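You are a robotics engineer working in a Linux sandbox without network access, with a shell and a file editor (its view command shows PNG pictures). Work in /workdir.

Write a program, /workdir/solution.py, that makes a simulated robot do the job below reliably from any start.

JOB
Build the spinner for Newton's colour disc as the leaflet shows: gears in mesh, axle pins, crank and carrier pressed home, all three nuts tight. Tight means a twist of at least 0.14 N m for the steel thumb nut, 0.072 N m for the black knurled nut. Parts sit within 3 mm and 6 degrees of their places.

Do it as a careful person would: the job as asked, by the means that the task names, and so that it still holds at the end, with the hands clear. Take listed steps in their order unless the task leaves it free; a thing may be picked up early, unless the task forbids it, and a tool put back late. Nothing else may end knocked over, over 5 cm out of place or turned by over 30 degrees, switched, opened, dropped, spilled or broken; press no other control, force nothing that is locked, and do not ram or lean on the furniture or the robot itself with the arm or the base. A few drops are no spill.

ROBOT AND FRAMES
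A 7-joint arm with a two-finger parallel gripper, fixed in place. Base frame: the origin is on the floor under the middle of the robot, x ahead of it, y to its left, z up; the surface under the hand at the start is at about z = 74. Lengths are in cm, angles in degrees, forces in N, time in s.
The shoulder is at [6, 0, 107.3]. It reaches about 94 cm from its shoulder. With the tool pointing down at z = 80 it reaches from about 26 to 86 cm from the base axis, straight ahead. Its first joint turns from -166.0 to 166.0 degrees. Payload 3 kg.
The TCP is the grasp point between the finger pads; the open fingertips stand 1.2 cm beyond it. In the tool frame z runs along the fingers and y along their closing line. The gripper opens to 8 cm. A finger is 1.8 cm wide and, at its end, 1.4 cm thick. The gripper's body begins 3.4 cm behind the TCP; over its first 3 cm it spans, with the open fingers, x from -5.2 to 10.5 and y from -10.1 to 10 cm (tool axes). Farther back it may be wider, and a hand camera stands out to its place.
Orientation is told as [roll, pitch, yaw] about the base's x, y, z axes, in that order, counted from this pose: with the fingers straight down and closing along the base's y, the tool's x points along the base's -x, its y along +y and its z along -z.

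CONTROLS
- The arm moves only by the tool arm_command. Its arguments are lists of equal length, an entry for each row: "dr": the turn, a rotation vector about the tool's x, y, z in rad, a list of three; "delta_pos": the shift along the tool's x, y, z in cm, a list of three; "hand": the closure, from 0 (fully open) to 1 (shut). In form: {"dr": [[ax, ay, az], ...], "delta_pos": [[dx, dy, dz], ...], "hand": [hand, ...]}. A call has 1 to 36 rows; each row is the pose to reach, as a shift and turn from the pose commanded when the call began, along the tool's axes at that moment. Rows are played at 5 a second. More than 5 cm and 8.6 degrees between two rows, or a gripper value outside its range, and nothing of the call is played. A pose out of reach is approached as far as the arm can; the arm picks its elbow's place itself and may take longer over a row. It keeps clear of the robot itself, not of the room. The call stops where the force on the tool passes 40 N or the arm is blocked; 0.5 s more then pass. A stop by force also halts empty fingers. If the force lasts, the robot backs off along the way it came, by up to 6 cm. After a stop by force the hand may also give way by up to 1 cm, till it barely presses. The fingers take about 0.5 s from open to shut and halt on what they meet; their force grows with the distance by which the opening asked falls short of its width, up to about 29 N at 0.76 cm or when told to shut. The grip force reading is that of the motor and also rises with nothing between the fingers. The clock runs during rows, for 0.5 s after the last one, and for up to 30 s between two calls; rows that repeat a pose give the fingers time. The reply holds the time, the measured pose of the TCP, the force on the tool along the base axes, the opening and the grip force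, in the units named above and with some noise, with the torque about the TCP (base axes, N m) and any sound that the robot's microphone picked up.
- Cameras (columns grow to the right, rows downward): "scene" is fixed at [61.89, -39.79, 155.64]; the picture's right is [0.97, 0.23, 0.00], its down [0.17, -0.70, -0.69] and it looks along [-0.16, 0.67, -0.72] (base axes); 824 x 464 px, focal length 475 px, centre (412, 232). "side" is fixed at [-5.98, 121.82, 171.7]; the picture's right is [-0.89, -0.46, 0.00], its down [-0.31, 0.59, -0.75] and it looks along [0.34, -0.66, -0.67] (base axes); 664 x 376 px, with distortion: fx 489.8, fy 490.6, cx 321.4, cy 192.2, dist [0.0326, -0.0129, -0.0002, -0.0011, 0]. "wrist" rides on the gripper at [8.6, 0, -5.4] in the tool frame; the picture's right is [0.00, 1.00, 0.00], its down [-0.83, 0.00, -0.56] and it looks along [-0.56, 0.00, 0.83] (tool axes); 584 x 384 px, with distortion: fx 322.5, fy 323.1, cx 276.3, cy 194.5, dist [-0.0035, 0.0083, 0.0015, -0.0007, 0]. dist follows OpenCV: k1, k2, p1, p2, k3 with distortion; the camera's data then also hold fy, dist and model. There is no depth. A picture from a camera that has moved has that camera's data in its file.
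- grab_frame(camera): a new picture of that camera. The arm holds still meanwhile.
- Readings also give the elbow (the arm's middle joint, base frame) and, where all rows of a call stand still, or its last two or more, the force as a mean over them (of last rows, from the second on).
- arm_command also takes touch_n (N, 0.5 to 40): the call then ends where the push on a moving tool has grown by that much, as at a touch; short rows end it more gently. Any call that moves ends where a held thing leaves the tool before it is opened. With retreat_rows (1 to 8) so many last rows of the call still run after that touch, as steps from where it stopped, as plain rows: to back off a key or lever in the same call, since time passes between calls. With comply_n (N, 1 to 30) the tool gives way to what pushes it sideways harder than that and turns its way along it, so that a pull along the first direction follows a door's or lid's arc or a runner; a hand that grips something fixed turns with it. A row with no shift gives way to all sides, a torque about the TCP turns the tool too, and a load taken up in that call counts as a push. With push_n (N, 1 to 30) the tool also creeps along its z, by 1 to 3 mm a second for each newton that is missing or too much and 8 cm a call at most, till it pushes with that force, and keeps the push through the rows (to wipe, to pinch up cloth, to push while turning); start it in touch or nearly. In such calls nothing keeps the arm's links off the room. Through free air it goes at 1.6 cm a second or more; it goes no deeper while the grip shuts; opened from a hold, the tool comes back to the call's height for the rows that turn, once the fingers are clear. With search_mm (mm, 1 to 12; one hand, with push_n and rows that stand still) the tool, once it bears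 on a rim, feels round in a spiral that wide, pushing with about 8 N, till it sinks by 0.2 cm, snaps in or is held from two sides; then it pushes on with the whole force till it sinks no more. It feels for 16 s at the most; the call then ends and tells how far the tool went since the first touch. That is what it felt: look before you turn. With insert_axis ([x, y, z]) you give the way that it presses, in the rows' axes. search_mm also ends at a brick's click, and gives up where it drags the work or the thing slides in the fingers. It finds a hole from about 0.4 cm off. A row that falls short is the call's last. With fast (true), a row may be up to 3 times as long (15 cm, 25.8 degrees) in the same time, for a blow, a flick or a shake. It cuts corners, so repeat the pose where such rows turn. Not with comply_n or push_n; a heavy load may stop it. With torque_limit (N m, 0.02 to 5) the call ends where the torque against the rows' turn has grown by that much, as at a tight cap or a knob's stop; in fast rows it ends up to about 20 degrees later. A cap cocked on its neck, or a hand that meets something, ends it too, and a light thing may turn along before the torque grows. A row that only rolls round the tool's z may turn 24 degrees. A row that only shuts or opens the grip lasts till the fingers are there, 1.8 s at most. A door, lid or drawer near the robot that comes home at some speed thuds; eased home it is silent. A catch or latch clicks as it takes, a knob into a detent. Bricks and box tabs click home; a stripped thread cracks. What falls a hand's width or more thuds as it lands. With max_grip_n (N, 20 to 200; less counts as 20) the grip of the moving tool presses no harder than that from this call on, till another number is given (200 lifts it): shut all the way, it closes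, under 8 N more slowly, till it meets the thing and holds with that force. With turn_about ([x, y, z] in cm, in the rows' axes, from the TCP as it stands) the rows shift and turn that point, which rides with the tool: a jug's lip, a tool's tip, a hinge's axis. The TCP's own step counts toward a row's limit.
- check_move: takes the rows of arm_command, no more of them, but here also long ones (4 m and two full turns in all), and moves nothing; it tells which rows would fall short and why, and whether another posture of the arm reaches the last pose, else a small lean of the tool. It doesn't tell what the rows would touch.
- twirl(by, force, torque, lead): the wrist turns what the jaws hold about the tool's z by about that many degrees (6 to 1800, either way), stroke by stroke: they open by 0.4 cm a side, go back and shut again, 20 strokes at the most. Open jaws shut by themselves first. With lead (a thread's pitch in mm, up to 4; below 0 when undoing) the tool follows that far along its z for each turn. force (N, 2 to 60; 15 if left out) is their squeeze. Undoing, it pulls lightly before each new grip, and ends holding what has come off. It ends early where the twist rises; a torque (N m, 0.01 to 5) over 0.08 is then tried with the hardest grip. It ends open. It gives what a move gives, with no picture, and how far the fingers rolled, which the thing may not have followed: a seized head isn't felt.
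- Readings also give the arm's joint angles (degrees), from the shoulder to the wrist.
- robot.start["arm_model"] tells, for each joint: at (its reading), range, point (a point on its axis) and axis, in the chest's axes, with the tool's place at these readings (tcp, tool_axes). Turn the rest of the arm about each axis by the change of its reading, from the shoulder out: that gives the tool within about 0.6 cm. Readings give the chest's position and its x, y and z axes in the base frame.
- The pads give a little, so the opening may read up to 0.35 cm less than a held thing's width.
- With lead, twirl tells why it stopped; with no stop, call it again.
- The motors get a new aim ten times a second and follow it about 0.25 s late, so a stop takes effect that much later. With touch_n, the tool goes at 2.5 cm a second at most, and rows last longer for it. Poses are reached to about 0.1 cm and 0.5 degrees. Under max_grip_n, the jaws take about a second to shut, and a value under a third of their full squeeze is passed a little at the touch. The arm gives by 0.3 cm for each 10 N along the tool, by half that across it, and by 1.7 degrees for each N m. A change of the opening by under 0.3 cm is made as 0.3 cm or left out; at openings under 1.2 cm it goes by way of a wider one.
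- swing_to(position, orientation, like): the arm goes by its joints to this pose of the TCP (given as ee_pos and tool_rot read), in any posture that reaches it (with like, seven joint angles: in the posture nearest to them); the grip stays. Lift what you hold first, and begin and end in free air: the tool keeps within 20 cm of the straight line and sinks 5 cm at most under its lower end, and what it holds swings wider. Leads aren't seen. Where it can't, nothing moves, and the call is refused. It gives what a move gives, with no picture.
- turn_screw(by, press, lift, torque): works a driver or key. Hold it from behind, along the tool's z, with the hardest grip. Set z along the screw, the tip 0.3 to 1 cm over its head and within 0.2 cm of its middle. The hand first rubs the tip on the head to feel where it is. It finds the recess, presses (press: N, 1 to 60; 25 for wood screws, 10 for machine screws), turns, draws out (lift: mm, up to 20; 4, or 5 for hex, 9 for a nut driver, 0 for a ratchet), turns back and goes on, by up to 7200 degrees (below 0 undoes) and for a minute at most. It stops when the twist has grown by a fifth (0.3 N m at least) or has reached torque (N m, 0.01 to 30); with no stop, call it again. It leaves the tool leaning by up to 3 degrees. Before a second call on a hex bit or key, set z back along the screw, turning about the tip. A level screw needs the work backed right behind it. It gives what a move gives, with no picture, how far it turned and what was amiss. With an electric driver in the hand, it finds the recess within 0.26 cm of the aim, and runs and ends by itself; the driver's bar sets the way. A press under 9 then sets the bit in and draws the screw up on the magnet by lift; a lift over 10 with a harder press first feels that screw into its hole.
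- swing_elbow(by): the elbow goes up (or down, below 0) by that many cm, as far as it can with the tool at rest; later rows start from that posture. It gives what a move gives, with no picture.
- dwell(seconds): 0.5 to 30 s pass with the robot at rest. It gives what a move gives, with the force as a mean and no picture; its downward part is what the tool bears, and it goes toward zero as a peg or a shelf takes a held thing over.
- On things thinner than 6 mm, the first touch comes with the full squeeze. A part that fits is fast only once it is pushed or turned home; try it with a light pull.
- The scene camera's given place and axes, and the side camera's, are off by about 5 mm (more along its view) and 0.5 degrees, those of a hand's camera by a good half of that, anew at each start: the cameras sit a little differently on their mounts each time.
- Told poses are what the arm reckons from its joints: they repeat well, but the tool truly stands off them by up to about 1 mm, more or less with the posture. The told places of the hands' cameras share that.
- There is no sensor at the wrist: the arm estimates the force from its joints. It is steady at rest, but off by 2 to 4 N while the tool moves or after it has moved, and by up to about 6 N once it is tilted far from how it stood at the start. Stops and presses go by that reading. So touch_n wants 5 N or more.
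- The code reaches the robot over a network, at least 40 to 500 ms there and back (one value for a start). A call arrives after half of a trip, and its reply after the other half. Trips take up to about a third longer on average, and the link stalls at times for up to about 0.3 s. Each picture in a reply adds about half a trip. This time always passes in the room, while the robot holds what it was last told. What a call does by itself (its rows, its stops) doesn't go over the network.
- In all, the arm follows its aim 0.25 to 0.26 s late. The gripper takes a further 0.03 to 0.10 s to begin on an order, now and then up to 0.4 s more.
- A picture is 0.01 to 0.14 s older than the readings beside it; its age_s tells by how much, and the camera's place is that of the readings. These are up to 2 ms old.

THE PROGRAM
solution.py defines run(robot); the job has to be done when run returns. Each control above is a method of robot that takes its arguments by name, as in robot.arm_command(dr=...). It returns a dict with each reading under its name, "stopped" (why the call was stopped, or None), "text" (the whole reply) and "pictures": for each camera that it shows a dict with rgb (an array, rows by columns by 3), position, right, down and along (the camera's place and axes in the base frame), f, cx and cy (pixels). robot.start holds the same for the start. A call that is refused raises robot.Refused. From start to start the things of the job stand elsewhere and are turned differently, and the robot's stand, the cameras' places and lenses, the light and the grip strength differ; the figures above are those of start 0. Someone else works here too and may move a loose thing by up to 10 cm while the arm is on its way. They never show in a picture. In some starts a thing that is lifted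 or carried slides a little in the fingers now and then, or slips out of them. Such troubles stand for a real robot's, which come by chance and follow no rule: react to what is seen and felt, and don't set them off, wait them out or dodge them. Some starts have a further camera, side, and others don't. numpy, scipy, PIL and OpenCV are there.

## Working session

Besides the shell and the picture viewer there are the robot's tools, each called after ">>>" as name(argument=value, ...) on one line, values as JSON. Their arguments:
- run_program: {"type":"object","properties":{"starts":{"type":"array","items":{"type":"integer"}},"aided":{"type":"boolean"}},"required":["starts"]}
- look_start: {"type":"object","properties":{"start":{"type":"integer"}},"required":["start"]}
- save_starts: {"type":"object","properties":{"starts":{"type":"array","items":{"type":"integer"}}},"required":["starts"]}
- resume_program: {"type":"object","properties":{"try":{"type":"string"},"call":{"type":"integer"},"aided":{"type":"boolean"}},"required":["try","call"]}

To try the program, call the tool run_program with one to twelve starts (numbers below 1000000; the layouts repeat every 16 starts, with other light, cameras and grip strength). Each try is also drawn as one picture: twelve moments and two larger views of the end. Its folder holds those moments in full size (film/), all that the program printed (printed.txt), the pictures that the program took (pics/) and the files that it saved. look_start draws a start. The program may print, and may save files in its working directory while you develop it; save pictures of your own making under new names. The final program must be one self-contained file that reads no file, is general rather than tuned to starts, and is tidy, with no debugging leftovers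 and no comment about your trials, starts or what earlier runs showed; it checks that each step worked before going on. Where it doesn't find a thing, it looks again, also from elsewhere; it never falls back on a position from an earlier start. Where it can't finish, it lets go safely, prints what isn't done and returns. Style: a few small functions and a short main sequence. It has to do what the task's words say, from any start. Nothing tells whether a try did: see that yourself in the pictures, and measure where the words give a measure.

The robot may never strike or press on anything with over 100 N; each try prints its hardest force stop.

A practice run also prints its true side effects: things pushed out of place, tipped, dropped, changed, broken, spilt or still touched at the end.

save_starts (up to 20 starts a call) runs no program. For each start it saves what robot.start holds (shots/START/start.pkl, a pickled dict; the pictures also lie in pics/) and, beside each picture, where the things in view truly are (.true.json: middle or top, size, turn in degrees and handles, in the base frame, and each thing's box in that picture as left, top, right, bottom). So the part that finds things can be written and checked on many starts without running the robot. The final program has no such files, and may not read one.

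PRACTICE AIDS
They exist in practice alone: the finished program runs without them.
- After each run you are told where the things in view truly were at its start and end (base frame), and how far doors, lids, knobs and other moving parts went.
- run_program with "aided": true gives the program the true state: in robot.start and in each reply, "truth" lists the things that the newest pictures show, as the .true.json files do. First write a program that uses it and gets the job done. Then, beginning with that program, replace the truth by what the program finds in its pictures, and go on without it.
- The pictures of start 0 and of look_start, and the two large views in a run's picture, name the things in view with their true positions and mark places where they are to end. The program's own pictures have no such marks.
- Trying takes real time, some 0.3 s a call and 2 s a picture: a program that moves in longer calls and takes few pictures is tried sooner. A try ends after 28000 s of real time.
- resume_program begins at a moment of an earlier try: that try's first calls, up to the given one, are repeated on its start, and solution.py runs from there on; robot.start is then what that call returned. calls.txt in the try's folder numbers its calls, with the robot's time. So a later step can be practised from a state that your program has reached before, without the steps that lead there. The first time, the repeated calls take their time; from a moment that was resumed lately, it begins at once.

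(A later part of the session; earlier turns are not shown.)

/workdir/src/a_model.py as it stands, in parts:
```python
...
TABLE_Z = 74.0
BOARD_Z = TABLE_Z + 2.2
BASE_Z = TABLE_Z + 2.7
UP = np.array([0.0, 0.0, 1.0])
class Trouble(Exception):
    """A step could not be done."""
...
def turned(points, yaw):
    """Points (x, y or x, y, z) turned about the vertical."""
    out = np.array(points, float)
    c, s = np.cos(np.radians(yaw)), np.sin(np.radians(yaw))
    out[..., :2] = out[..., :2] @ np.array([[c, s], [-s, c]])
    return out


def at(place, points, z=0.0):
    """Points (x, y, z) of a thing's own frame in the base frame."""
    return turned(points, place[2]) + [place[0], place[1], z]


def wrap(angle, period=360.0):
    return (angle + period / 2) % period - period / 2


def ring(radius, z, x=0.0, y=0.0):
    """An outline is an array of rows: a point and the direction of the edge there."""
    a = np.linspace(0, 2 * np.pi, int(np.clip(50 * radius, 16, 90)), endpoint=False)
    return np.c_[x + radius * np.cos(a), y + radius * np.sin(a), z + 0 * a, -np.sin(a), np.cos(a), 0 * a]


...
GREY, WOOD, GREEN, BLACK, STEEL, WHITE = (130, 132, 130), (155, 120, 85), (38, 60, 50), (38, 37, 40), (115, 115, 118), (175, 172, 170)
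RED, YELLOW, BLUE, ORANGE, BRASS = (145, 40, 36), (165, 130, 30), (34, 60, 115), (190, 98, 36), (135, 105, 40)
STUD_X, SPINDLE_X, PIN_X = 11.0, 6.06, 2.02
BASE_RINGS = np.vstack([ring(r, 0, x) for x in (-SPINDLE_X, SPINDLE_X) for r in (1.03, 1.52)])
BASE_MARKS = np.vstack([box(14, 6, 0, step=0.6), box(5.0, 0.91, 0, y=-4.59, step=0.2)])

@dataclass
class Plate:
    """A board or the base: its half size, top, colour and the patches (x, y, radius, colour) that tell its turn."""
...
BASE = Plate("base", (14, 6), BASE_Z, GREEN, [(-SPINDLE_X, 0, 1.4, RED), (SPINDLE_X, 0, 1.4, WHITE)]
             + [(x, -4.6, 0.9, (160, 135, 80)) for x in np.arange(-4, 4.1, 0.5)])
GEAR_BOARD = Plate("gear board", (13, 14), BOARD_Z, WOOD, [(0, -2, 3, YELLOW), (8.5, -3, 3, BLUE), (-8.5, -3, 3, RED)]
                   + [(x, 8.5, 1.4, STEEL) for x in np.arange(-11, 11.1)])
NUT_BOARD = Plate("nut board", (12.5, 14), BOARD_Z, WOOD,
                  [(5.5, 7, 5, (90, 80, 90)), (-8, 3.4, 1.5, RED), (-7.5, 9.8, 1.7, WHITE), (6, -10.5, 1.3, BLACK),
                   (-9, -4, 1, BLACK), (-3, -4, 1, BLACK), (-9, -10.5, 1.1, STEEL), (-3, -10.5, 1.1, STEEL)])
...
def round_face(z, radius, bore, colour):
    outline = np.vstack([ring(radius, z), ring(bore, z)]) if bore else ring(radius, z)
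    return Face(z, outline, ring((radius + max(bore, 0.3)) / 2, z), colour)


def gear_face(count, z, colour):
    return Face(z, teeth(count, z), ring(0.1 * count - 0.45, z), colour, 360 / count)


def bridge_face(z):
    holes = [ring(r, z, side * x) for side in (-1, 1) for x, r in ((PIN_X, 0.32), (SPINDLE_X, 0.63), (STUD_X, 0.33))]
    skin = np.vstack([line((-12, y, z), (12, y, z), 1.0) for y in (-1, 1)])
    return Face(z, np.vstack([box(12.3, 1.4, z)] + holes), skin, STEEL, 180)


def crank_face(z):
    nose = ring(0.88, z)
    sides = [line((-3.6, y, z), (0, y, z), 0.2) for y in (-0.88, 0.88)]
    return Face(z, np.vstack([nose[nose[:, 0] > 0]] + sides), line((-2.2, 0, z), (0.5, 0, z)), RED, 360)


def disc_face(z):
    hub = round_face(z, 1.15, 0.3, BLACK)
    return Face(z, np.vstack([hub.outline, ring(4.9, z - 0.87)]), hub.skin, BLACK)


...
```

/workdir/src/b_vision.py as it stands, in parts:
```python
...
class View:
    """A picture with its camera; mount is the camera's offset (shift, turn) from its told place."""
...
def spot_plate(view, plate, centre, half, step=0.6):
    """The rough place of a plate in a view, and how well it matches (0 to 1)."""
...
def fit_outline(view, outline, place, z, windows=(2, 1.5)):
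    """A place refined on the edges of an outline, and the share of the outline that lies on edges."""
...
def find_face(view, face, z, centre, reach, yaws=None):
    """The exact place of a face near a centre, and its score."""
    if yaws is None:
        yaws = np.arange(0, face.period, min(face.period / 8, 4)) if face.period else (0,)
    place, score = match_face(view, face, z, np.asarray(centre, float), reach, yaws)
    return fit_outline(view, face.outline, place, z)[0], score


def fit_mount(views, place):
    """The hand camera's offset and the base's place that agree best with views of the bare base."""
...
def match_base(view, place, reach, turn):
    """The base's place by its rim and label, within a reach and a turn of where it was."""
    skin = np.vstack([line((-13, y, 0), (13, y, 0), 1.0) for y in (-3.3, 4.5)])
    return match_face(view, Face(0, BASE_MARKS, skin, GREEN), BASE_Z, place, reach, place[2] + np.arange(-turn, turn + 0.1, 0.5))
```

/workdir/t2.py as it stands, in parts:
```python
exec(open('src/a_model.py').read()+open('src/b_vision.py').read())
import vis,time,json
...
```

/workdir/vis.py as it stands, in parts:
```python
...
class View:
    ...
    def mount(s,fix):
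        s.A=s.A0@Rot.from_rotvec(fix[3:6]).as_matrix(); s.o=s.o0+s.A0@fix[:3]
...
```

View /workdir/v/m.png

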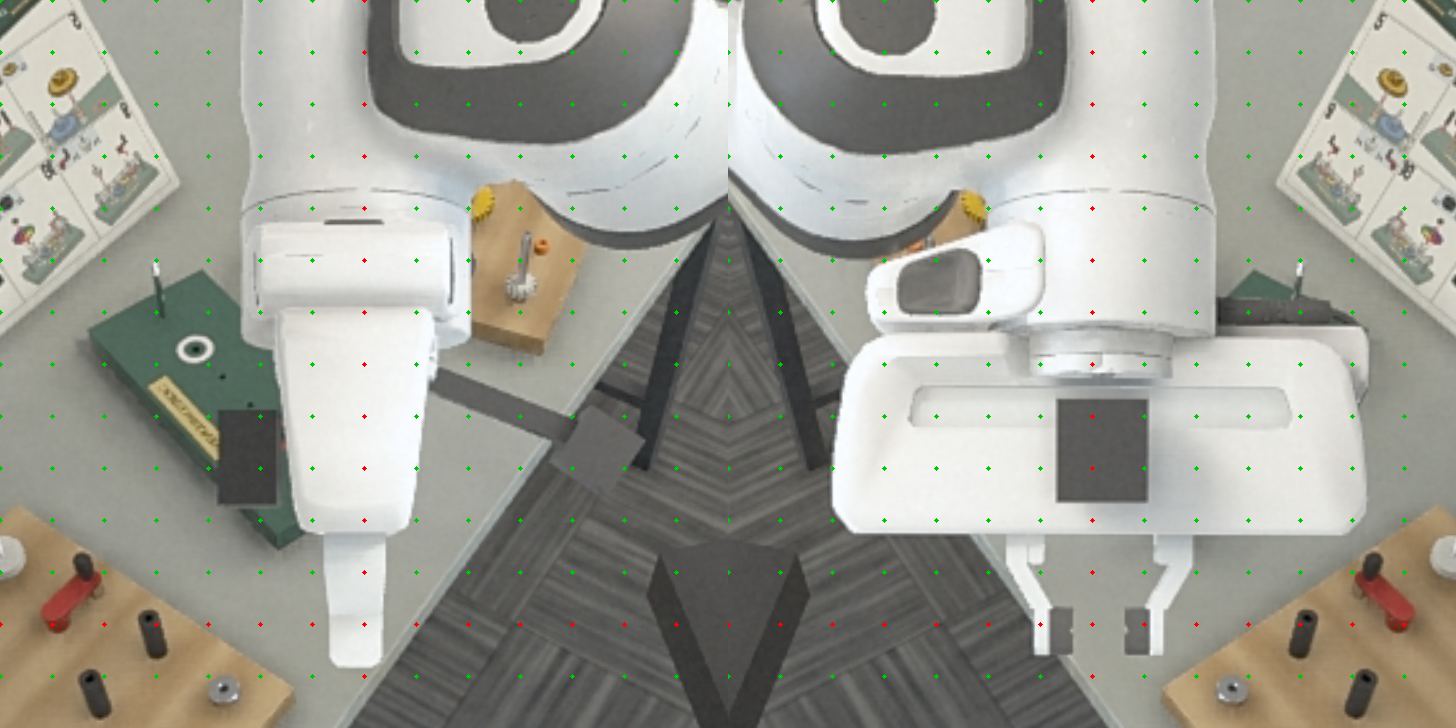

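```bash
cd /workdir; python3 - <<'E'
s=open('src/a_model.py').read()
i=s.index('@dataclass\nclass Part:')
s=s[:i]+'''@dataclass(eq=False)
class Part:
    name: str
    board: Plate
    home: tuple         # its place on the board
    face: Face
    bulk: list          # upright cylinders (x, radius, top) that it fills
    width: float        # where it is gripped
    grip_z: float       # height of the TCP in the grip
    seat: tuple         # its place along the base, and how much higher it sits there than on the board
    travel: float       # the way from first touch to seat


def gear(name, home, colour, seat, travel):
    return Part(name, GEAR_BOARD, home, gear_face(28, 1.6, colour), [(0, 3, 1.6), (0, 1.4, 2.7)], 2.65, 3.0, seat, travel)


PINS = [Part("axle pin", GEAR_BOARD, (x, -10.5), round_face(1.2, 0.7, 0, STEEL), [(0, 0.7, 1.2), (0, 0.3, 5.15)],
             0.6, 2.55, (seat, 0), 1.6) for x, seat in ((-3.5, PIN_X), (-9.5, -PIN_X))]
DISC_SPINDLE = Part("disc spindle", GEAR_BOARD, (9, -10.5), gear_face(12, 2.05, WHITE), [(0, 1.4, 2.05), (0, 0.4, 7.6)],
                    0.8, 5.0, (SPINDLE_X, 0), 1.7)
SPACER = Part("spacer", GEAR_BOARD, (2.5, -10.5), round_face(0.95, 0.7, 0.33, ORANGE), [(0, 0.7, 1)],
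              1.4, 1.42, (-PIN_X, 1.2), 3.95)
BLUE_GEAR = gear("blue gear", (8.5, -3), BLUE, (PIN_X, 0.4), 3.95)
YELLOW_GEAR = gear("yellow gear", (0, -2), YELLOW, (-PIN_X, 1.4), 2.95)
CRANK_SPINDLE = Part("crank spindle", GEAR_BOARD, (-8.5, -3), gear_face(28, 3.95, RED), [(0, 3, 4), (0, 0.4, 7.6)],
                     0.8, 5.5, (-SPINDLE_X, 0), 1.7)
PILLARS = [Part("pillar", NUT_BOARD, (x, -4), round_face(4.6, 0.8, 0.33, BLACK), [(0, 0.8, 4.6)],
                1.6, 4.0, (seat, 0), 6.6) for x, seat in ((-9, STUD_X), (-3, -STUD_X))]
BRIDGE = Part("bridge", GEAR_BOARD, (0, 8.5), bridge_face(1.6), [(x, 1.4, 1.6) for x in np.linspace(-11, 11, 15)],
              2.8, 1.6, (0, 3.6), 3.0)
BUSHES = [Part("bush", NUT_BOARD, (x, -4), round_face(1.35, 1.0, 0.41, BRASS), [(0, 1, 1.35)],
               2.0, 1.92, (seat, 4.65), 2.95) for x, seat in ((3, SPINDLE_X), (9, -SPINDLE_X))]
THUMB_NUTS = [Part("thumb nut", NUT_BOARD, (x, -10.5), round_face(1.38, 1.1, 0.32, STEEL), [(0, 1.1, 1.4)],
                   2.2, 1.6, (seat, 5.2), 1.4) for x, seat in ((-9, STUD_X), (-3, -STUD_X))]
CRANK = Part("crank", NUT_BOARD, (-6.47, 3.44), crank_face(2.05), [(0, 0.9, 2.05), (-1.8, 0.9, 2.05), (-3.5, 0.8, 4.5)],
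             1.8, 2.0, (-SPINDLE_X, 6.1), 1.5)
CARRIER = Part("carrier", NUT_BOARD, (-7.5, 9.8), round_face(2.2, 1.7, 0, WHITE), [(0, 1.7, 2.2), (0, 0.3, 4.7)],
               0.55, 3.55, (SPINDLE_X, 6.1), 1.5)
DISC = Part("colour disc", NUT_BOARD, (5.5, 7), disc_face(2.18), [(0, 5, 1.3), (0, 1.15, 2.2)],
            2.3, 2.65, (SPINDLE_X, 7.3), 2.5)
BLACK_NUT = Part("black nut", NUT_BOARD, (6, -10.5), round_face(1.38, 1.3, 0.32, BLACK), [(0, 1.3, 1.4)],
                 2.6, 1.6, (SPINDLE_X, 9.5), 1.3)
PARTS = [*PINS, DISC_SPINDLE, SPACER, BLUE_GEAR, YELLOW_GEAR, CRANK_SPINDLE, *PILLARS, BRIDGE, *BUSHES, *THUMB_NUTS,
         CRANK, CARRIER, DISC, BLACK_NUT]
STUDS = [(-STUD_X, 0.3, 6.6), (STUD_X, 0.3, 6.6)]
'''
open('src/a_model.py','w').write(s)
E
cat > src/c_arm.py <<'E'


# ---------------------------------------------------------------- moving

FINGERS_DOWN = np.diag([-1.0, 1.0, -1.0])
FINGERTIP = 1.25
FULL_STRETCH = 70.8         # from the shoulder to the wrist, with the elbow still a little bent
WRIST_TURNS = (-100, 190)   # the hand's yaw against its bearing from the shoulder


def tool_axes(yaw, lean):
    """The tool's axes; with a lean above 0 the fingers point towards the camera's side."""
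    return Rotation.from_euler("xyz", [0, lean, yaw], degrees=True).as_matrix() @ FINGERS_DOWN


def heading(yaw):
    return turned([1.0, 0.0, 0.0], yaw)


def clearance(points, tcp, axes, opening):
    """The least distance from points to the hand: fingers, body, the block behind it, camera and its bracket."""
    gap = opening / 2
    boxes = np.array([[(-0.9, gap, -0.7), (0.9, gap + 1.4, FINGERTIP)], [(-1.1, gap, -3.5), (1.1, gap + 2.4, -0.7)],
                      [(-2.1, 0, -6), (2.1, 10.2, -3.5)], [(-3, 0, -12), (3, 10.4, -6)], [(-5.2, 0, -8.2), (0, 1.7, -4.7)],
                      [(7.2, 0, -8.5), (10.9, 1.5, -4.8)], [(0, 0, -10), (8, 0.7, -6.5)]])
    local = (points - tcp) @ axes
    local[:, 1] = abs(local[:, 1])
    beyond = np.maximum(np.maximum(boxes[:, None, 0] - local, local - boxes[:, None, 1]), 0)
    return np.linalg.norm(beyond, axis=2).min()


class Arm:
    """The robot's arm, moved by absolute poses: a position, a yaw and a lean."""

    def __init__(self, robot):
        self.robot = robot
        self.shoulder = np.add(robot.start["chest position"], robot.start["arm_model"]["point"][0])
        self.hand = 1 - robot.start["opening"] / 8
        self.mount = np.zeros(6)
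        self.read(robot.start)
        self.aim_here()

    def read(self, reply):
        self.reply = reply
        self.position = np.array(reply["ee_pos"], float)
        self.axes = Rotation.from_euler("xyz", reply["tool_rot"], degrees=True).as_matrix() @ FINGERS_DOWN
        self.force = np.array(reply["wrist_force"], float)
        self.opening = reply["opening"]

    def aim_here(self):
        """Takes the measured pose as the commanded one."""
        self.aim, self.aim_axes = self.position.copy(), self.axes.copy()
        _, self.lean, yaw = self.reply["tool_rot"]
        self.yaw = self.unwound(yaw, self.position)

    def bearing(self, position):
        return np.degrees(np.arctan2(position[1] - self.shoulder[1], position[0] - self.shoulder[0]))

    def unwound(self, yaw, position):
        """The same yaw, counted so that the wrist gets there without passing its stop."""
        middle = self.bearing(position) + np.mean(WRIST_TURNS)
        return middle + wrap(yaw - middle)

    def stretch(self, position, yaw=0.0, lean=0.0):
        """The distance from the shoulder to the wrist for a pose."""
        along = tool_axes(yaw, lean)[:, 2]
        way = position - 20.72 * along - self.shoulder
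        return np.hypot(way @ along, np.linalg.norm(np.cross(way, along)) - 8.8)

    def reaches(self, position, yaw, lean):
        turn = self.unwound(yaw, position) - self.bearing(position)
        return WRIST_TURNS[0] <= turn <= WRIST_TURNS[1] and self.stretch(position, yaw, lean) <= FULL_STRETCH

    def play(self, poses, **options):
        """Plays poses (position, axes) as rows; tells whether they ran to their end."""
        self.read(self.robot.arm_command(
            dr=[Rotation.from_matrix(self.aim_axes.T @ axes).as_rotvec().tolist() for _, axes in poses],
            delta_pos=[((position - self.aim) @ self.aim_axes).tolist() for position, _ in poses],
            hand=[self.hand] * len(poses), **options))
        stopped = self.reply["stopped"]
        if stopped and "row's line" in stopped:
            way = poses[-1][0] - self.aim
            self.aim = self.aim + way * ((self.position - self.aim) @ way) / max(way @ way, 1e-9)
        elif stopped or "push_n" in options:
            self.aim, self.aim_axes = self.position.copy(), self.axes.copy()
        else:
            self.aim, self.aim_axes = poses[-1]
        return not stopped

    def move(self, position=None, yaw=None, lean=None, step=4.0, rest=0, **options):
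        """Goes straight to a pose, by so many cm a row; tells whether it got there without a stop."""
        position = self.aim if position is None else np.array(position, float)
        start = np.r_[self.aim, self.yaw, self.lean]
        end = np.r_[position, self.yaw if yaw is None else self.unwound(yaw, position), self.lean if lean is None else lean]
        count = int(max(np.linalg.norm(end[:3] - start[:3]) / step, np.linalg.norm(end[3:] - start[3:]) / 7.5)) + 1
        rows = [start + (end - start) * min(k / count, 1) for k in range(1, count + rest + 1)]
        size = 22 if abs(end[3] - start[3]) > 150 else 36
        for first in range(0, len(rows), size):
            if not self.play([(row[:3], tool_axes(*row[3:])) for row in rows[first:first + size]], **options):
                return False
            self.yaw, self.lean = rows[first:first + size][-1][3:]
        return True

    def travel(self, position, yaw=None, lean=None, **options):
        """A move through free air."""
        if not self.move(position, yaw, lean, **options):
            self.aim_here()
            raise Trouble("the arm was stopped on its way: " + self.reply["stopped"])

    def settle(self, position):
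        """Corrects what the joints' friction leaves of a free move, and counts from there on."""
        wanted = tool_axes(self.yaw, self.lean)
        for _ in range(4):
            miss, twist = position - self.position, wanted @ self.axes.T
            if np.linalg.norm(miss[:2]) < 0.035 and abs(miss[2]) < 0.07 and Rotation.from_matrix(twist).magnitude() < 0.005:
                break
            self.play([(self.aim + miss, twist @ self.aim_axes)])
        self.aim, self.aim_axes = np.array(position, float), wanted

    def push(self, force, rows=8, **options):
        """Presses straight down with a force."""
        self.play([(self.aim, self.aim_axes)] * rows, push_n=force, insert_axis=(-UP @ self.aim_axes).tolist(), **options)

    def open_to(self, width):
        """Sets the opening for the next move."""
        self.hand = float(np.clip(1 - width / 8, 0, 1))

    def grip(self, width):
        self.open_to(width)
        self.move(rest=1)

    def look(self):
        return View(self.robot.grab_frame(camera="wrist")["pictures"]["wrist"], self.mount)
E
cat > src/d_job.py <<'E'


# ---------------------------------------------------------------- the work

LOOK_Z = TABLE_Z + 15.5     # the empty hand clears everything here
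CARRY_Z = TABLE_Z + 20.0    # and here a held part does
FOUND = 0.36                # the score from which a face counts as seen
MATES = {BLUE_GEAR: (DISC_SPINDLE, DISC_SPINDLE.face), YELLOW_GEAR: (BLUE_GEAR, gear_face(12, 2.7, BLUE)),
         CRANK_SPINDLE: (YELLOW_GEAR, gear_face(12, 2.7, YELLOW))}


def bulk_points(bulk, place, z):
    """Points on the upper rims and walls of upright cylinders."""
    return np.vstack([at(place, ring(r, top - drop, x)[::3, :3], z) for x, radius, top in bulk
                      for r, drop in ((radius, 0), (radius / 2, 0), (radius, 0.6), (radius, 1.3), (radius, 2.2))])


class Bench:
    """What is known of the bench: the places of the plates, of the loose parts and which parts are fitted."""

    def __init__(self, robot):
        self.robot, self.arm = robot, Arm(robot)
        self.places, self.loose, self.fitted = {}, {}, []

    @property
    def base(self):
        return self.places[BASE.name]

    def seat_of(self, part):
        return at(self.base, [part.seat[0], 0, part.seat[1]], BASE_Z)

    def obstacles(self, without):
        clouds = [bulk_points(STUDS, self.base, BASE_Z)]
        clouds += [bulk_points(p.bulk, place, z) for p, (place, z) in self.loose.items() if p is not without]
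        for part in self.fitted:
            x, y, z = self.seat_of(part)
            clouds.append(bulk_points(part.bulk, (x, y, self.base[2]), z))
        return np.vstack(clouds)

    def best_pose(self, part, tcp, yaws, leans):
        """Of these yaws and leans, the ones that reach a point with the most room and the least lean."""
        points = self.obstacles(part)
        points = np.vstack([points[np.linalg.norm(points - tcp, axis=1) < 16], tcp + 50 * UP])
        poses = [(yaw, lean) for yaw in yaws for lean in leans
                 if self.arm.reaches(tcp, yaw, lean) and self.arm.reaches(np.r_[tcp[:2], LOOK_Z], yaw, lean)]
        if not poses:
            raise Trouble(f"the {part.name} is out of reach")

        def merit(pose):
            room = clearance(points, tcp, tool_axes(*pose), part.width + 1.2)
            turn = abs(self.arm.unwound(pose[0], tcp) - self.arm.bearing(tcp) - 20)
            return 40 * min(room, 0.5) + 4 * min(room, 1.3) - abs(pose[1]) * (1 if pose[1] > 0 else 1.3) - turn / 100
        return max(poses, key=merit)


def overview(arm, bearing, distance=42):
    arm.travel(np.r_[arm.shoulder[:2] + distance * heading(bearing)[:2], TABLE_Z + 36], bearing, 0)
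    return arm.look()


def survey(bench):
    """Finds the base and both boards, looking round from the bearing at which the fixed camera shows the base."""
    arm = bench.arm
    arm.open_to(8)
    first = arm.bearing(spot_plate(View(bench.robot.start["pictures"]["scene"]), BASE, arm.shoulder, 110)[0])
    best = {}
    for turn in (0, 30, -30, 60, -60, 90, -90):
        view = overview(arm, np.clip(first + turn, -150, 150))
        for plate in (BASE, GEAR_BOARD, NUT_BOARD):
            found = spot_plate(view, plate, arm.shoulder + 65 * heading(arm.yaw), 45)
            best[plate.name] = max(best.get(plate.name, found), found, key=lambda f: f[1])
        LOG("survey", turn, *[f"{n} {p} {s:.2f}" for n, (p, s) in best.items()])
        if turn < 0 and min(score for _, score in best.values()) > 0.62:
            break
    else:
        raise Trouble("the base and the two boards were not all found")
    bench.places = {name: place for name, (place, _) in best.items()}
    for part in PARTS:
        board = bench.places[part.board.name]
        bench.loose[part] = (np.r_[at(board, [*part.home, 0])[:2], board[2]], BOARD_Z)


def calibrate(bench):
    """Learns how the hand camera sits on its mount from turning it over the base."""
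    arm, views = bench.arm, []
    bearing = arm.bearing(bench.base)
    spot = bench.base[:2] - max(0, np.linalg.norm(bench.base[:2] - arm.shoulder[:2]) - 77) * heading(bearing)[:2]
    for turn, z in ((-70, CARRY_Z + 4), (-70, LOOK_Z), (20, LOOK_Z), (110, LOOK_Z), (170, LOOK_Z), (110, CARRY_Z + 4)):
        arm.travel(np.r_[spot, z], bearing + turn, 0, rest=1)
        views.append(arm.look())
    place, score = match_base(views[0], bench.base, 3, 6)
    arm.mount, bench.places[BASE.name], error = fit_mount(views, place)
    LOG("mount", arm.mount[:3], np.degrees(arm.mount[3:]), bench.base, score, error)
    if error > 0.5:
        raise Trouble("the hand camera could not be calibrated on the base")


def track_base(bench, view):
    """Brings the base's place up to date from a view."""
    place, score = match_base(view, bench.base, 0.8, 1)
    place, share = fit_outline(view, np.vstack([BASE_RINGS, BASE_MARKS]), place, BASE_Z)
    LOG("  base", place, place - bench.base, f"{score:.2f} {share:.2f}")
    bench.places[BASE.name] = place


def grip_yaws(part, yaw):
    """The hand's yaws at which a part that is turned so can be gripped."""
    step = {BRIDGE: 180, CRANK: 180, BLUE_GEAR: 30, YELLOW_GEAR: 30}.get(part, 15)
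    return yaw + np.arange(0, 360, step)


def locate(bench, part):
    """Looks at a loose part from above, and notes its exact place."""
    arm = bench.arm
    for _ in range(3):
        place, z = bench.loose[part]
        yaw, lean = bench.best_pose(part, np.r_[place[:2], z + part.grip_z], grip_yaws(part, place[2]), np.arange(-40, 41, 4))
        arm.open_to(8)
        arm.travel(np.r_[place[:2], LOOK_Z], yaw, lean, rest=1)
        yaws = place[2] + np.arange(-8, 8.1) if part.face.period > 90 else None
        found, score = find_face(arm.look(), part.face, z, place, 2.5, yaws)
        LOG(part.name, "seen", found, found - place, f"{score:.2f} yaw {yaw:.0f} lean {lean}")
        if score < FOUND:
            raise Trouble(f"the {part.name} was not found")
        if part.face.period:
            found[2] = place[2] + wrap(found[2] - place[2], part.face.period)
        bench.loose[part] = (np.r_[found[:2], found[2] if part.face.period else place[2]], z)
        if np.linalg.norm(found[:2] - place[:2]) < 1.5:
            return yaw + bench.loose[part][0][2] - place[2], lean
    raise Trouble(f"the {part.name} does not stay in place")


@dataclass
class Hold:
    """How a part sits in the fingers: ahead of the TCP along the hand's heading, below it, and turned against the hand."""
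    ahead: float
    below: float
    turn: float


def pick(bench, part):
    arm = bench.arm
    yaw, lean = locate(bench, part)
    place, z = bench.loose[part]
    tcp = np.r_[place[:2], z + part.grip_z + corner_drop(lean)]
    arm.open_to(part.width + 1.2)
    arm.travel(tcp + 3 * UP, yaw, lean)
    arm.travel(tcp, step=0.6, touch_n=12)
    arm.settle(tcp)
    arm.grip(0)
    hold = Hold((place[:2] - arm.position[:2]) @ heading(yaw)[:2], arm.position[2] - z, place[2] - yaw)
    LOG("  grip", arm.opening, arm.force, hold)
    if abs(arm.opening - part.width) > 0.3:
        raise Trouble(f"the {part.name} is not in the fingers")
    arm.travel(tcp + 2.2 * UP, step=0.6)
    arm.travel(np.r_[tcp[:2], CARRY_Z])
    del bench.loose[part]
    return hold


def corner_drop(lean):
    """How much lower a leaning finger ends than an upright one."""
    a = np.radians(abs(lean))
    return FINGERTIP * (np.cos(a) - 1) + 0.9 * np.sin(a)


def check_hold(bench, part, hold, view):
    arm = bench.arm
    yaw = arm.reply["tool_rot"][2]
    place = np.r_[arm.position[:2] + hold.ahead * heading(yaw)[:2], yaw + hold.turn]
    yaws = place[2] + np.arange(-6, 6.1) if part.face.period else (0,)
    found, score = find_face(view, part.face, arm.position[2] - hold.below, place, 1.0, yaws)
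    LOG("  in hand", turned(found[:2] - place[:2], -yaw), f"{found[2] - place[2] if part.face.period else 0:.2f} score {score:.2f} open {arm.opening}")
    if part.face.period and score > FOUND:
        hold.turn += found[2] - place[2]


def mesh_yaw(bench, part, view):
    """The turn at which a gear's tooth points into a gap of the pinion that it is to mesh with."""
    mate, face = MATES[part]
    seat = bench.seat_of(mate)
    found, score = find_face(view, face, seat[2], seat, 0.4)
    LOG("  mate", found[:2] - seat[:2], wrap(found[2] - bench.base[2] + 15, 30), score)
    return bench.base[2] - wrap(found[2] - bench.base[2] + 15, 30) * 12 / 28


def present(bench, part, hold):
    """Carries a held part to just over its seat; gives the TCP's place when it is home."""
    arm = bench.arm
    yaws = {BRIDGE: grip_yaws(part, bench.base[2]), CRANK: [bench.base[2] - hold.turn]}.get(part, bench.base[2] + np.arange(0, 360, 15))
    seat = bench.seat_of(part)
    yaw, lean = bench.best_pose(part, seat + hold.below * UP, yaws, [arm.lean])
    arm.travel(np.r_[seat[:2], CARRY_Z], yaw, lean)
    arm.travel(np.r_[seat[:2], max(LOOK_Z, seat[2] + hold.below + part.travel + 1)], rest=1)
    view = arm.look()
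    track_base(bench, view)
    check_hold(bench, part, hold, view)
    if part in MATES:
        yaw += wrap(bench.mesh - yaw - hold.turn, part.face.period)
    elif part is BRIDGE:
        yaw += wrap(bench.base[2] - yaw - hold.turn, 180)
    goal = bench.seat_of(part) - hold.ahead * heading(yaw) + hold.below * UP
    over = goal + (part.travel + 0.35) * UP
    arm.travel(over, yaw, step=1.5)
    arm.settle(over)
    return goal


def slide_on(arm, part, goal):
    """Lowers a held part onto its seat, feeling for the way where it catches."""
    for attempt in range(5):
        arm.move(np.r_[arm.aim[:2], goal[2] - 0.2], step=0.25, touch_n=7)
        gap = arm.position[2] - goal[2]
        LOG("  lower", arm.position - goal, arm.force, SAID(arm))
        if gap < 0.12:
            return
        arm.push(12, rows=4, search_mm=3)
        LOG("  search", arm.position - goal, arm.force, SAID(arm))
    raise Trouble(f"the {part.name} does not go onto its seat")


def press_on(arm, part, goal):
    """Enters a held part into a tight fit and presses it home."""
    arm.move(np.r_[arm.aim[:2], goal[2] - 0.2], step=0.2, touch_n=7)
    LOG("  lower", arm.position - goal, arm.force, SAID(arm))
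    if arm.position[2] - goal[2] > part.travel - 0.25:
        arm.push(12, rows=4, search_mm=3)
        LOG("  search", arm.position - goal, arm.force, SAID(arm))
    arm.push(30, rows=12)
    LOG("  press", arm.position - goal, arm.force, SAID(arm))


def screw_on(arm, part, goal):
    arm.move(np.r_[arm.aim[:2], goal[2] - 0.2], step=0.2, touch_n=6)
    LOG("  lower", arm.position - goal, arm.force, SAID(arm))
    for _ in range(4):
        arm.read(arm.robot.twirl(by=1800, force=25, torque=0.1 if part is BLACK_NUT else 0.19, lead=1.0))
        LOG("  twirl", arm.position - goal, arm.force, SAID(arm))
        arm.aim_here()
        if arm.reply["stopped"]:
            break
    arm.lean = 0


def let_go(bench, part):
    arm = bench.arm
    arm.grip(part.width + 1.2)
    arm.travel(arm.aim + 2.5 * UP, step=1)
    arm.open_to(8)
    arm.travel(np.r_[arm.aim[:2], max(LOOK_Z, bench.seat_of(part)[2] + 11)], rest=1)


def inspect(bench, part):
    view = bench.arm.look()
    track_base(bench, view)
    seat = bench.seat_of(part)
    yaws = bench.base[2] + np.arange(-10, 10.1) if part.face.period > 90 else None
    found, score = find_face(view, part.face, seat[2], seat, 1.0, yaws)
    LOG("  seated", turned(found[:2] - seat[:2], -bench.arm.yaw), f"{score:.2f}")
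    bench.fitted.append(part)


def fit(bench, part):
    if part in MATES:
        seat = bench.seat_of(MATES[part][0])
        bench.arm.travel(np.r_[seat[:2], LOOK_Z], rest=1)
        bench.mesh = mesh_yaw(bench, part, bench.arm.look())
    hold = pick(bench, part)
    goal = present(bench, part, hold)
    join = press_on if part in (*PINS, CRANK, CARRIER) else screw_on if part in (*THUMB_NUTS, BLACK_NUT) else slide_on
    join(bench.arm, part, goal)
    let_go(bench, part)
    inspect(bench, part)


def run(robot):
    bench = Bench(robot)
    try:
        survey(bench)
        calibrate(bench)
        for part in PARTS:
            fit(bench, part)
    except Trouble as trouble:
        print("Not done:", trouble)
E
cat > src/z_debug.py <<'E'


np.set_printoptions(precision=2, suppress=True, linewidth=200)
_LOG = open("log.txt", "w")
def LOG(*a):
    print(*[round(x, 2) if isinstance(x, float) else x for x in a], file=_LOG, flush=True)
def SAID(arm):
    skip = ('time_s','ee_pos','tool_rot','wrist_force','wrist_torque','opening','finger_force','joint angles','elbow',"joints allow a turn about the tool's z of",'chest position','chest axes','mean force','mean torque')
    t = " | ".join(l for l in arm.reply["text"].split("\n") if l.split(":")[0] not in skip)
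    for a, b in (("the force on the tool changed by as much as was asked; the commanded pose now lies on the row's line, as far along as the tool got", "touch"), ("; the commanded pose is now the measured one", ""), ("the tool went since the first touch", "went"), ("stopped in row", "stop")):
        t = t.replace(a, b)
    return f"t={arm.reply['time_s']} {t}"
Hold.__repr__ = lambda s: f"hold({s.ahead:.2f},{s.below:.2f},{s.turn:.1f})"
E
cat > build.sh <<'E'
cat src/a_model.py src/b_vision.py src/c_arm.py src/d_job.py src/z_debug.py $1 > solution.py; python3 -m py_compile solution.py
E
sh build.sh
```

```text
(no output)
```

>>> run_program(starts=[4])

```text
start 4: the program ran to its end; ended at 70 s after 40 calls; force stops 1, the hardest at 40 N; side effects: none; picture: runs/008_start4/film.png
truly, at the start (base frame, cm): spinner base middle [50.7, 39.6, 78.6], turned 27.0 degrees; pillar middle [64.6, 21.9, 78.5], turned -146.0 degrees; flanged bush middle [71.3, 11.9, 76.9], turned -146.0 degrees; pillar middle [67.9, 16.9, 78.5], turned -146.0 degrees; flanged bush middle [74.6, 6.9, 76.9], turned -146.0 degrees; orange spacer middle [15.1, 54.0, 76.7], turned -140.0 degrees; crank spindle middle [13.9, 67.2, 79.1], turned -50.0 degrees; disc spindle middle [19.3, 48.9, 79.1], turned -50.0 degrees; blue double gear middle [24.7, 54.1, 77.9], turned -50.0 degrees; yellow double gear middle [20.1, 61.3, 77.9], turned -50.0 degrees; bridge bar middle [28.2, 68.0, 77.5], turned -50.0 degrees; colour disc middle [81.8, 15.9, 77.8], turned -146.0 degrees; axle pin middle [7.5, 63.2, 78.0], turned -140.0 degrees; steel thumb nut middle [59.2, 18.3, 76.9], turned -146.0 degrees; axle pin middle [11.3, 58.6, 78.0], turned -140.0 degrees; steel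 thumb nut middle [62.5, 13.3, 76.9], turned -146.0 degrees
truly, at the end (base frame, cm): spinner base middle [50.7, 39.6, 78.6], turned 27.0 degrees; pillar middle [64.6, 21.9, 78.5], turned -146.0 degrees; flanged bush middle [71.3, 11.9, 76.9], turned -146.0 degrees; pillar middle [67.9, 16.9, 78.5], turned -146.0 degrees; flanged bush middle [74.6, 6.9, 76.9], turned -146.0 degrees; orange spacer middle [15.1, 54.0, 76.7], turned -140.0 degrees; crank spindle middle [13.9, 67.2, 79.1], turned -50.0 degrees; disc spindle middle [19.3, 48.9, 79.1], turned -50.0 degrees; blue double gear middle [24.7, 54.1, 77.9], turned -50.0 degrees; yellow double gear middle [20.1, 61.3, 77.9], turned -50.0 degrees; bridge bar middle [28.2, 68.0, 77.5], turned -50.0 degrees; colour disc middle [81.8, 15.9, 77.8], turned -146.0 degrees; axle pin middle [7.4, 63.2, 78.0], turned -140.0 degrees; steel thumb nut middle [59.2, 18.3, 76.9], turned -146.0 degrees; axle pin middle [52.5, 40.6, 78.5], turned -179.0 degrees; steel thumb nut middle [62.5, 13.3, 76.9], turned -146.0 degrees
Not done: the arm was stopped on its way: stopped in row 6: the force on the tool passed its limit at 40 N (the readings are from after the stop); the commanded pose is now the measured one
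```

```bash
cd /workdir; d=$(ls -d runs/* | tail -1); ls $d; cat $d/log.txt
```

```text
calls.txt
film
film.png
log.txt
pics
printed.txt
solution.py
survey 0 base [50.44 39.03 25.  ] 0.93 gear board [ 28.28  62.63 265.  ] 0.58 nut board [ 68.15  20.34 100.  ] 0.48
survey 30 base [50.44 39.03 25.  ] 0.93 gear board [ 22.33  62.57 310.  ] 0.87 nut board [ 20.96  61.32 240.  ] 0.53
survey -30 base [50.44 39.03 25.  ] 0.93 gear board [ 22.33  62.57 310.  ] 0.87 nut board [ 72.41  15.83 300.  ] 0.68
mount [ 0.17  0.15 -0.31] [-0.27 -0.01 -0.  ] [50.69 39.59 27.06] 0.63 0.14
axle pin seen [11.27 58.54  0.  ] [  -0.77    0.04 -310.  ] 0.59 yaw 460 lean 0
  grip 0.58 [ 0.  -0.8  1.2] hold(0.03,2.55,-150.0)
  base [50.67 39.62 27.08] [-0.02  0.03  0.02] 0.53 0.76
  in hand [0.13 0.81] 0.00 score 0.31 open 0.58
  lower [ 0.03 -0.03  0.81] [ 0.5  0.3 -1.9] t=55.2 stop 8: touch
  press [ 0.08  0.01 -0.04] [-6.  -8.2 29.6] t=58.2 heard: snap
  base [50.69 39.62 27.09] [ 0.02 -0.    0.01] 0.58 0.70
  seated [-0.01  0.03] 0.72
axle pin seen [ 7.45 63.17 -0.02] [  -0.73    0.07 -310.02] 0.63 yaw 445 lean 0
```

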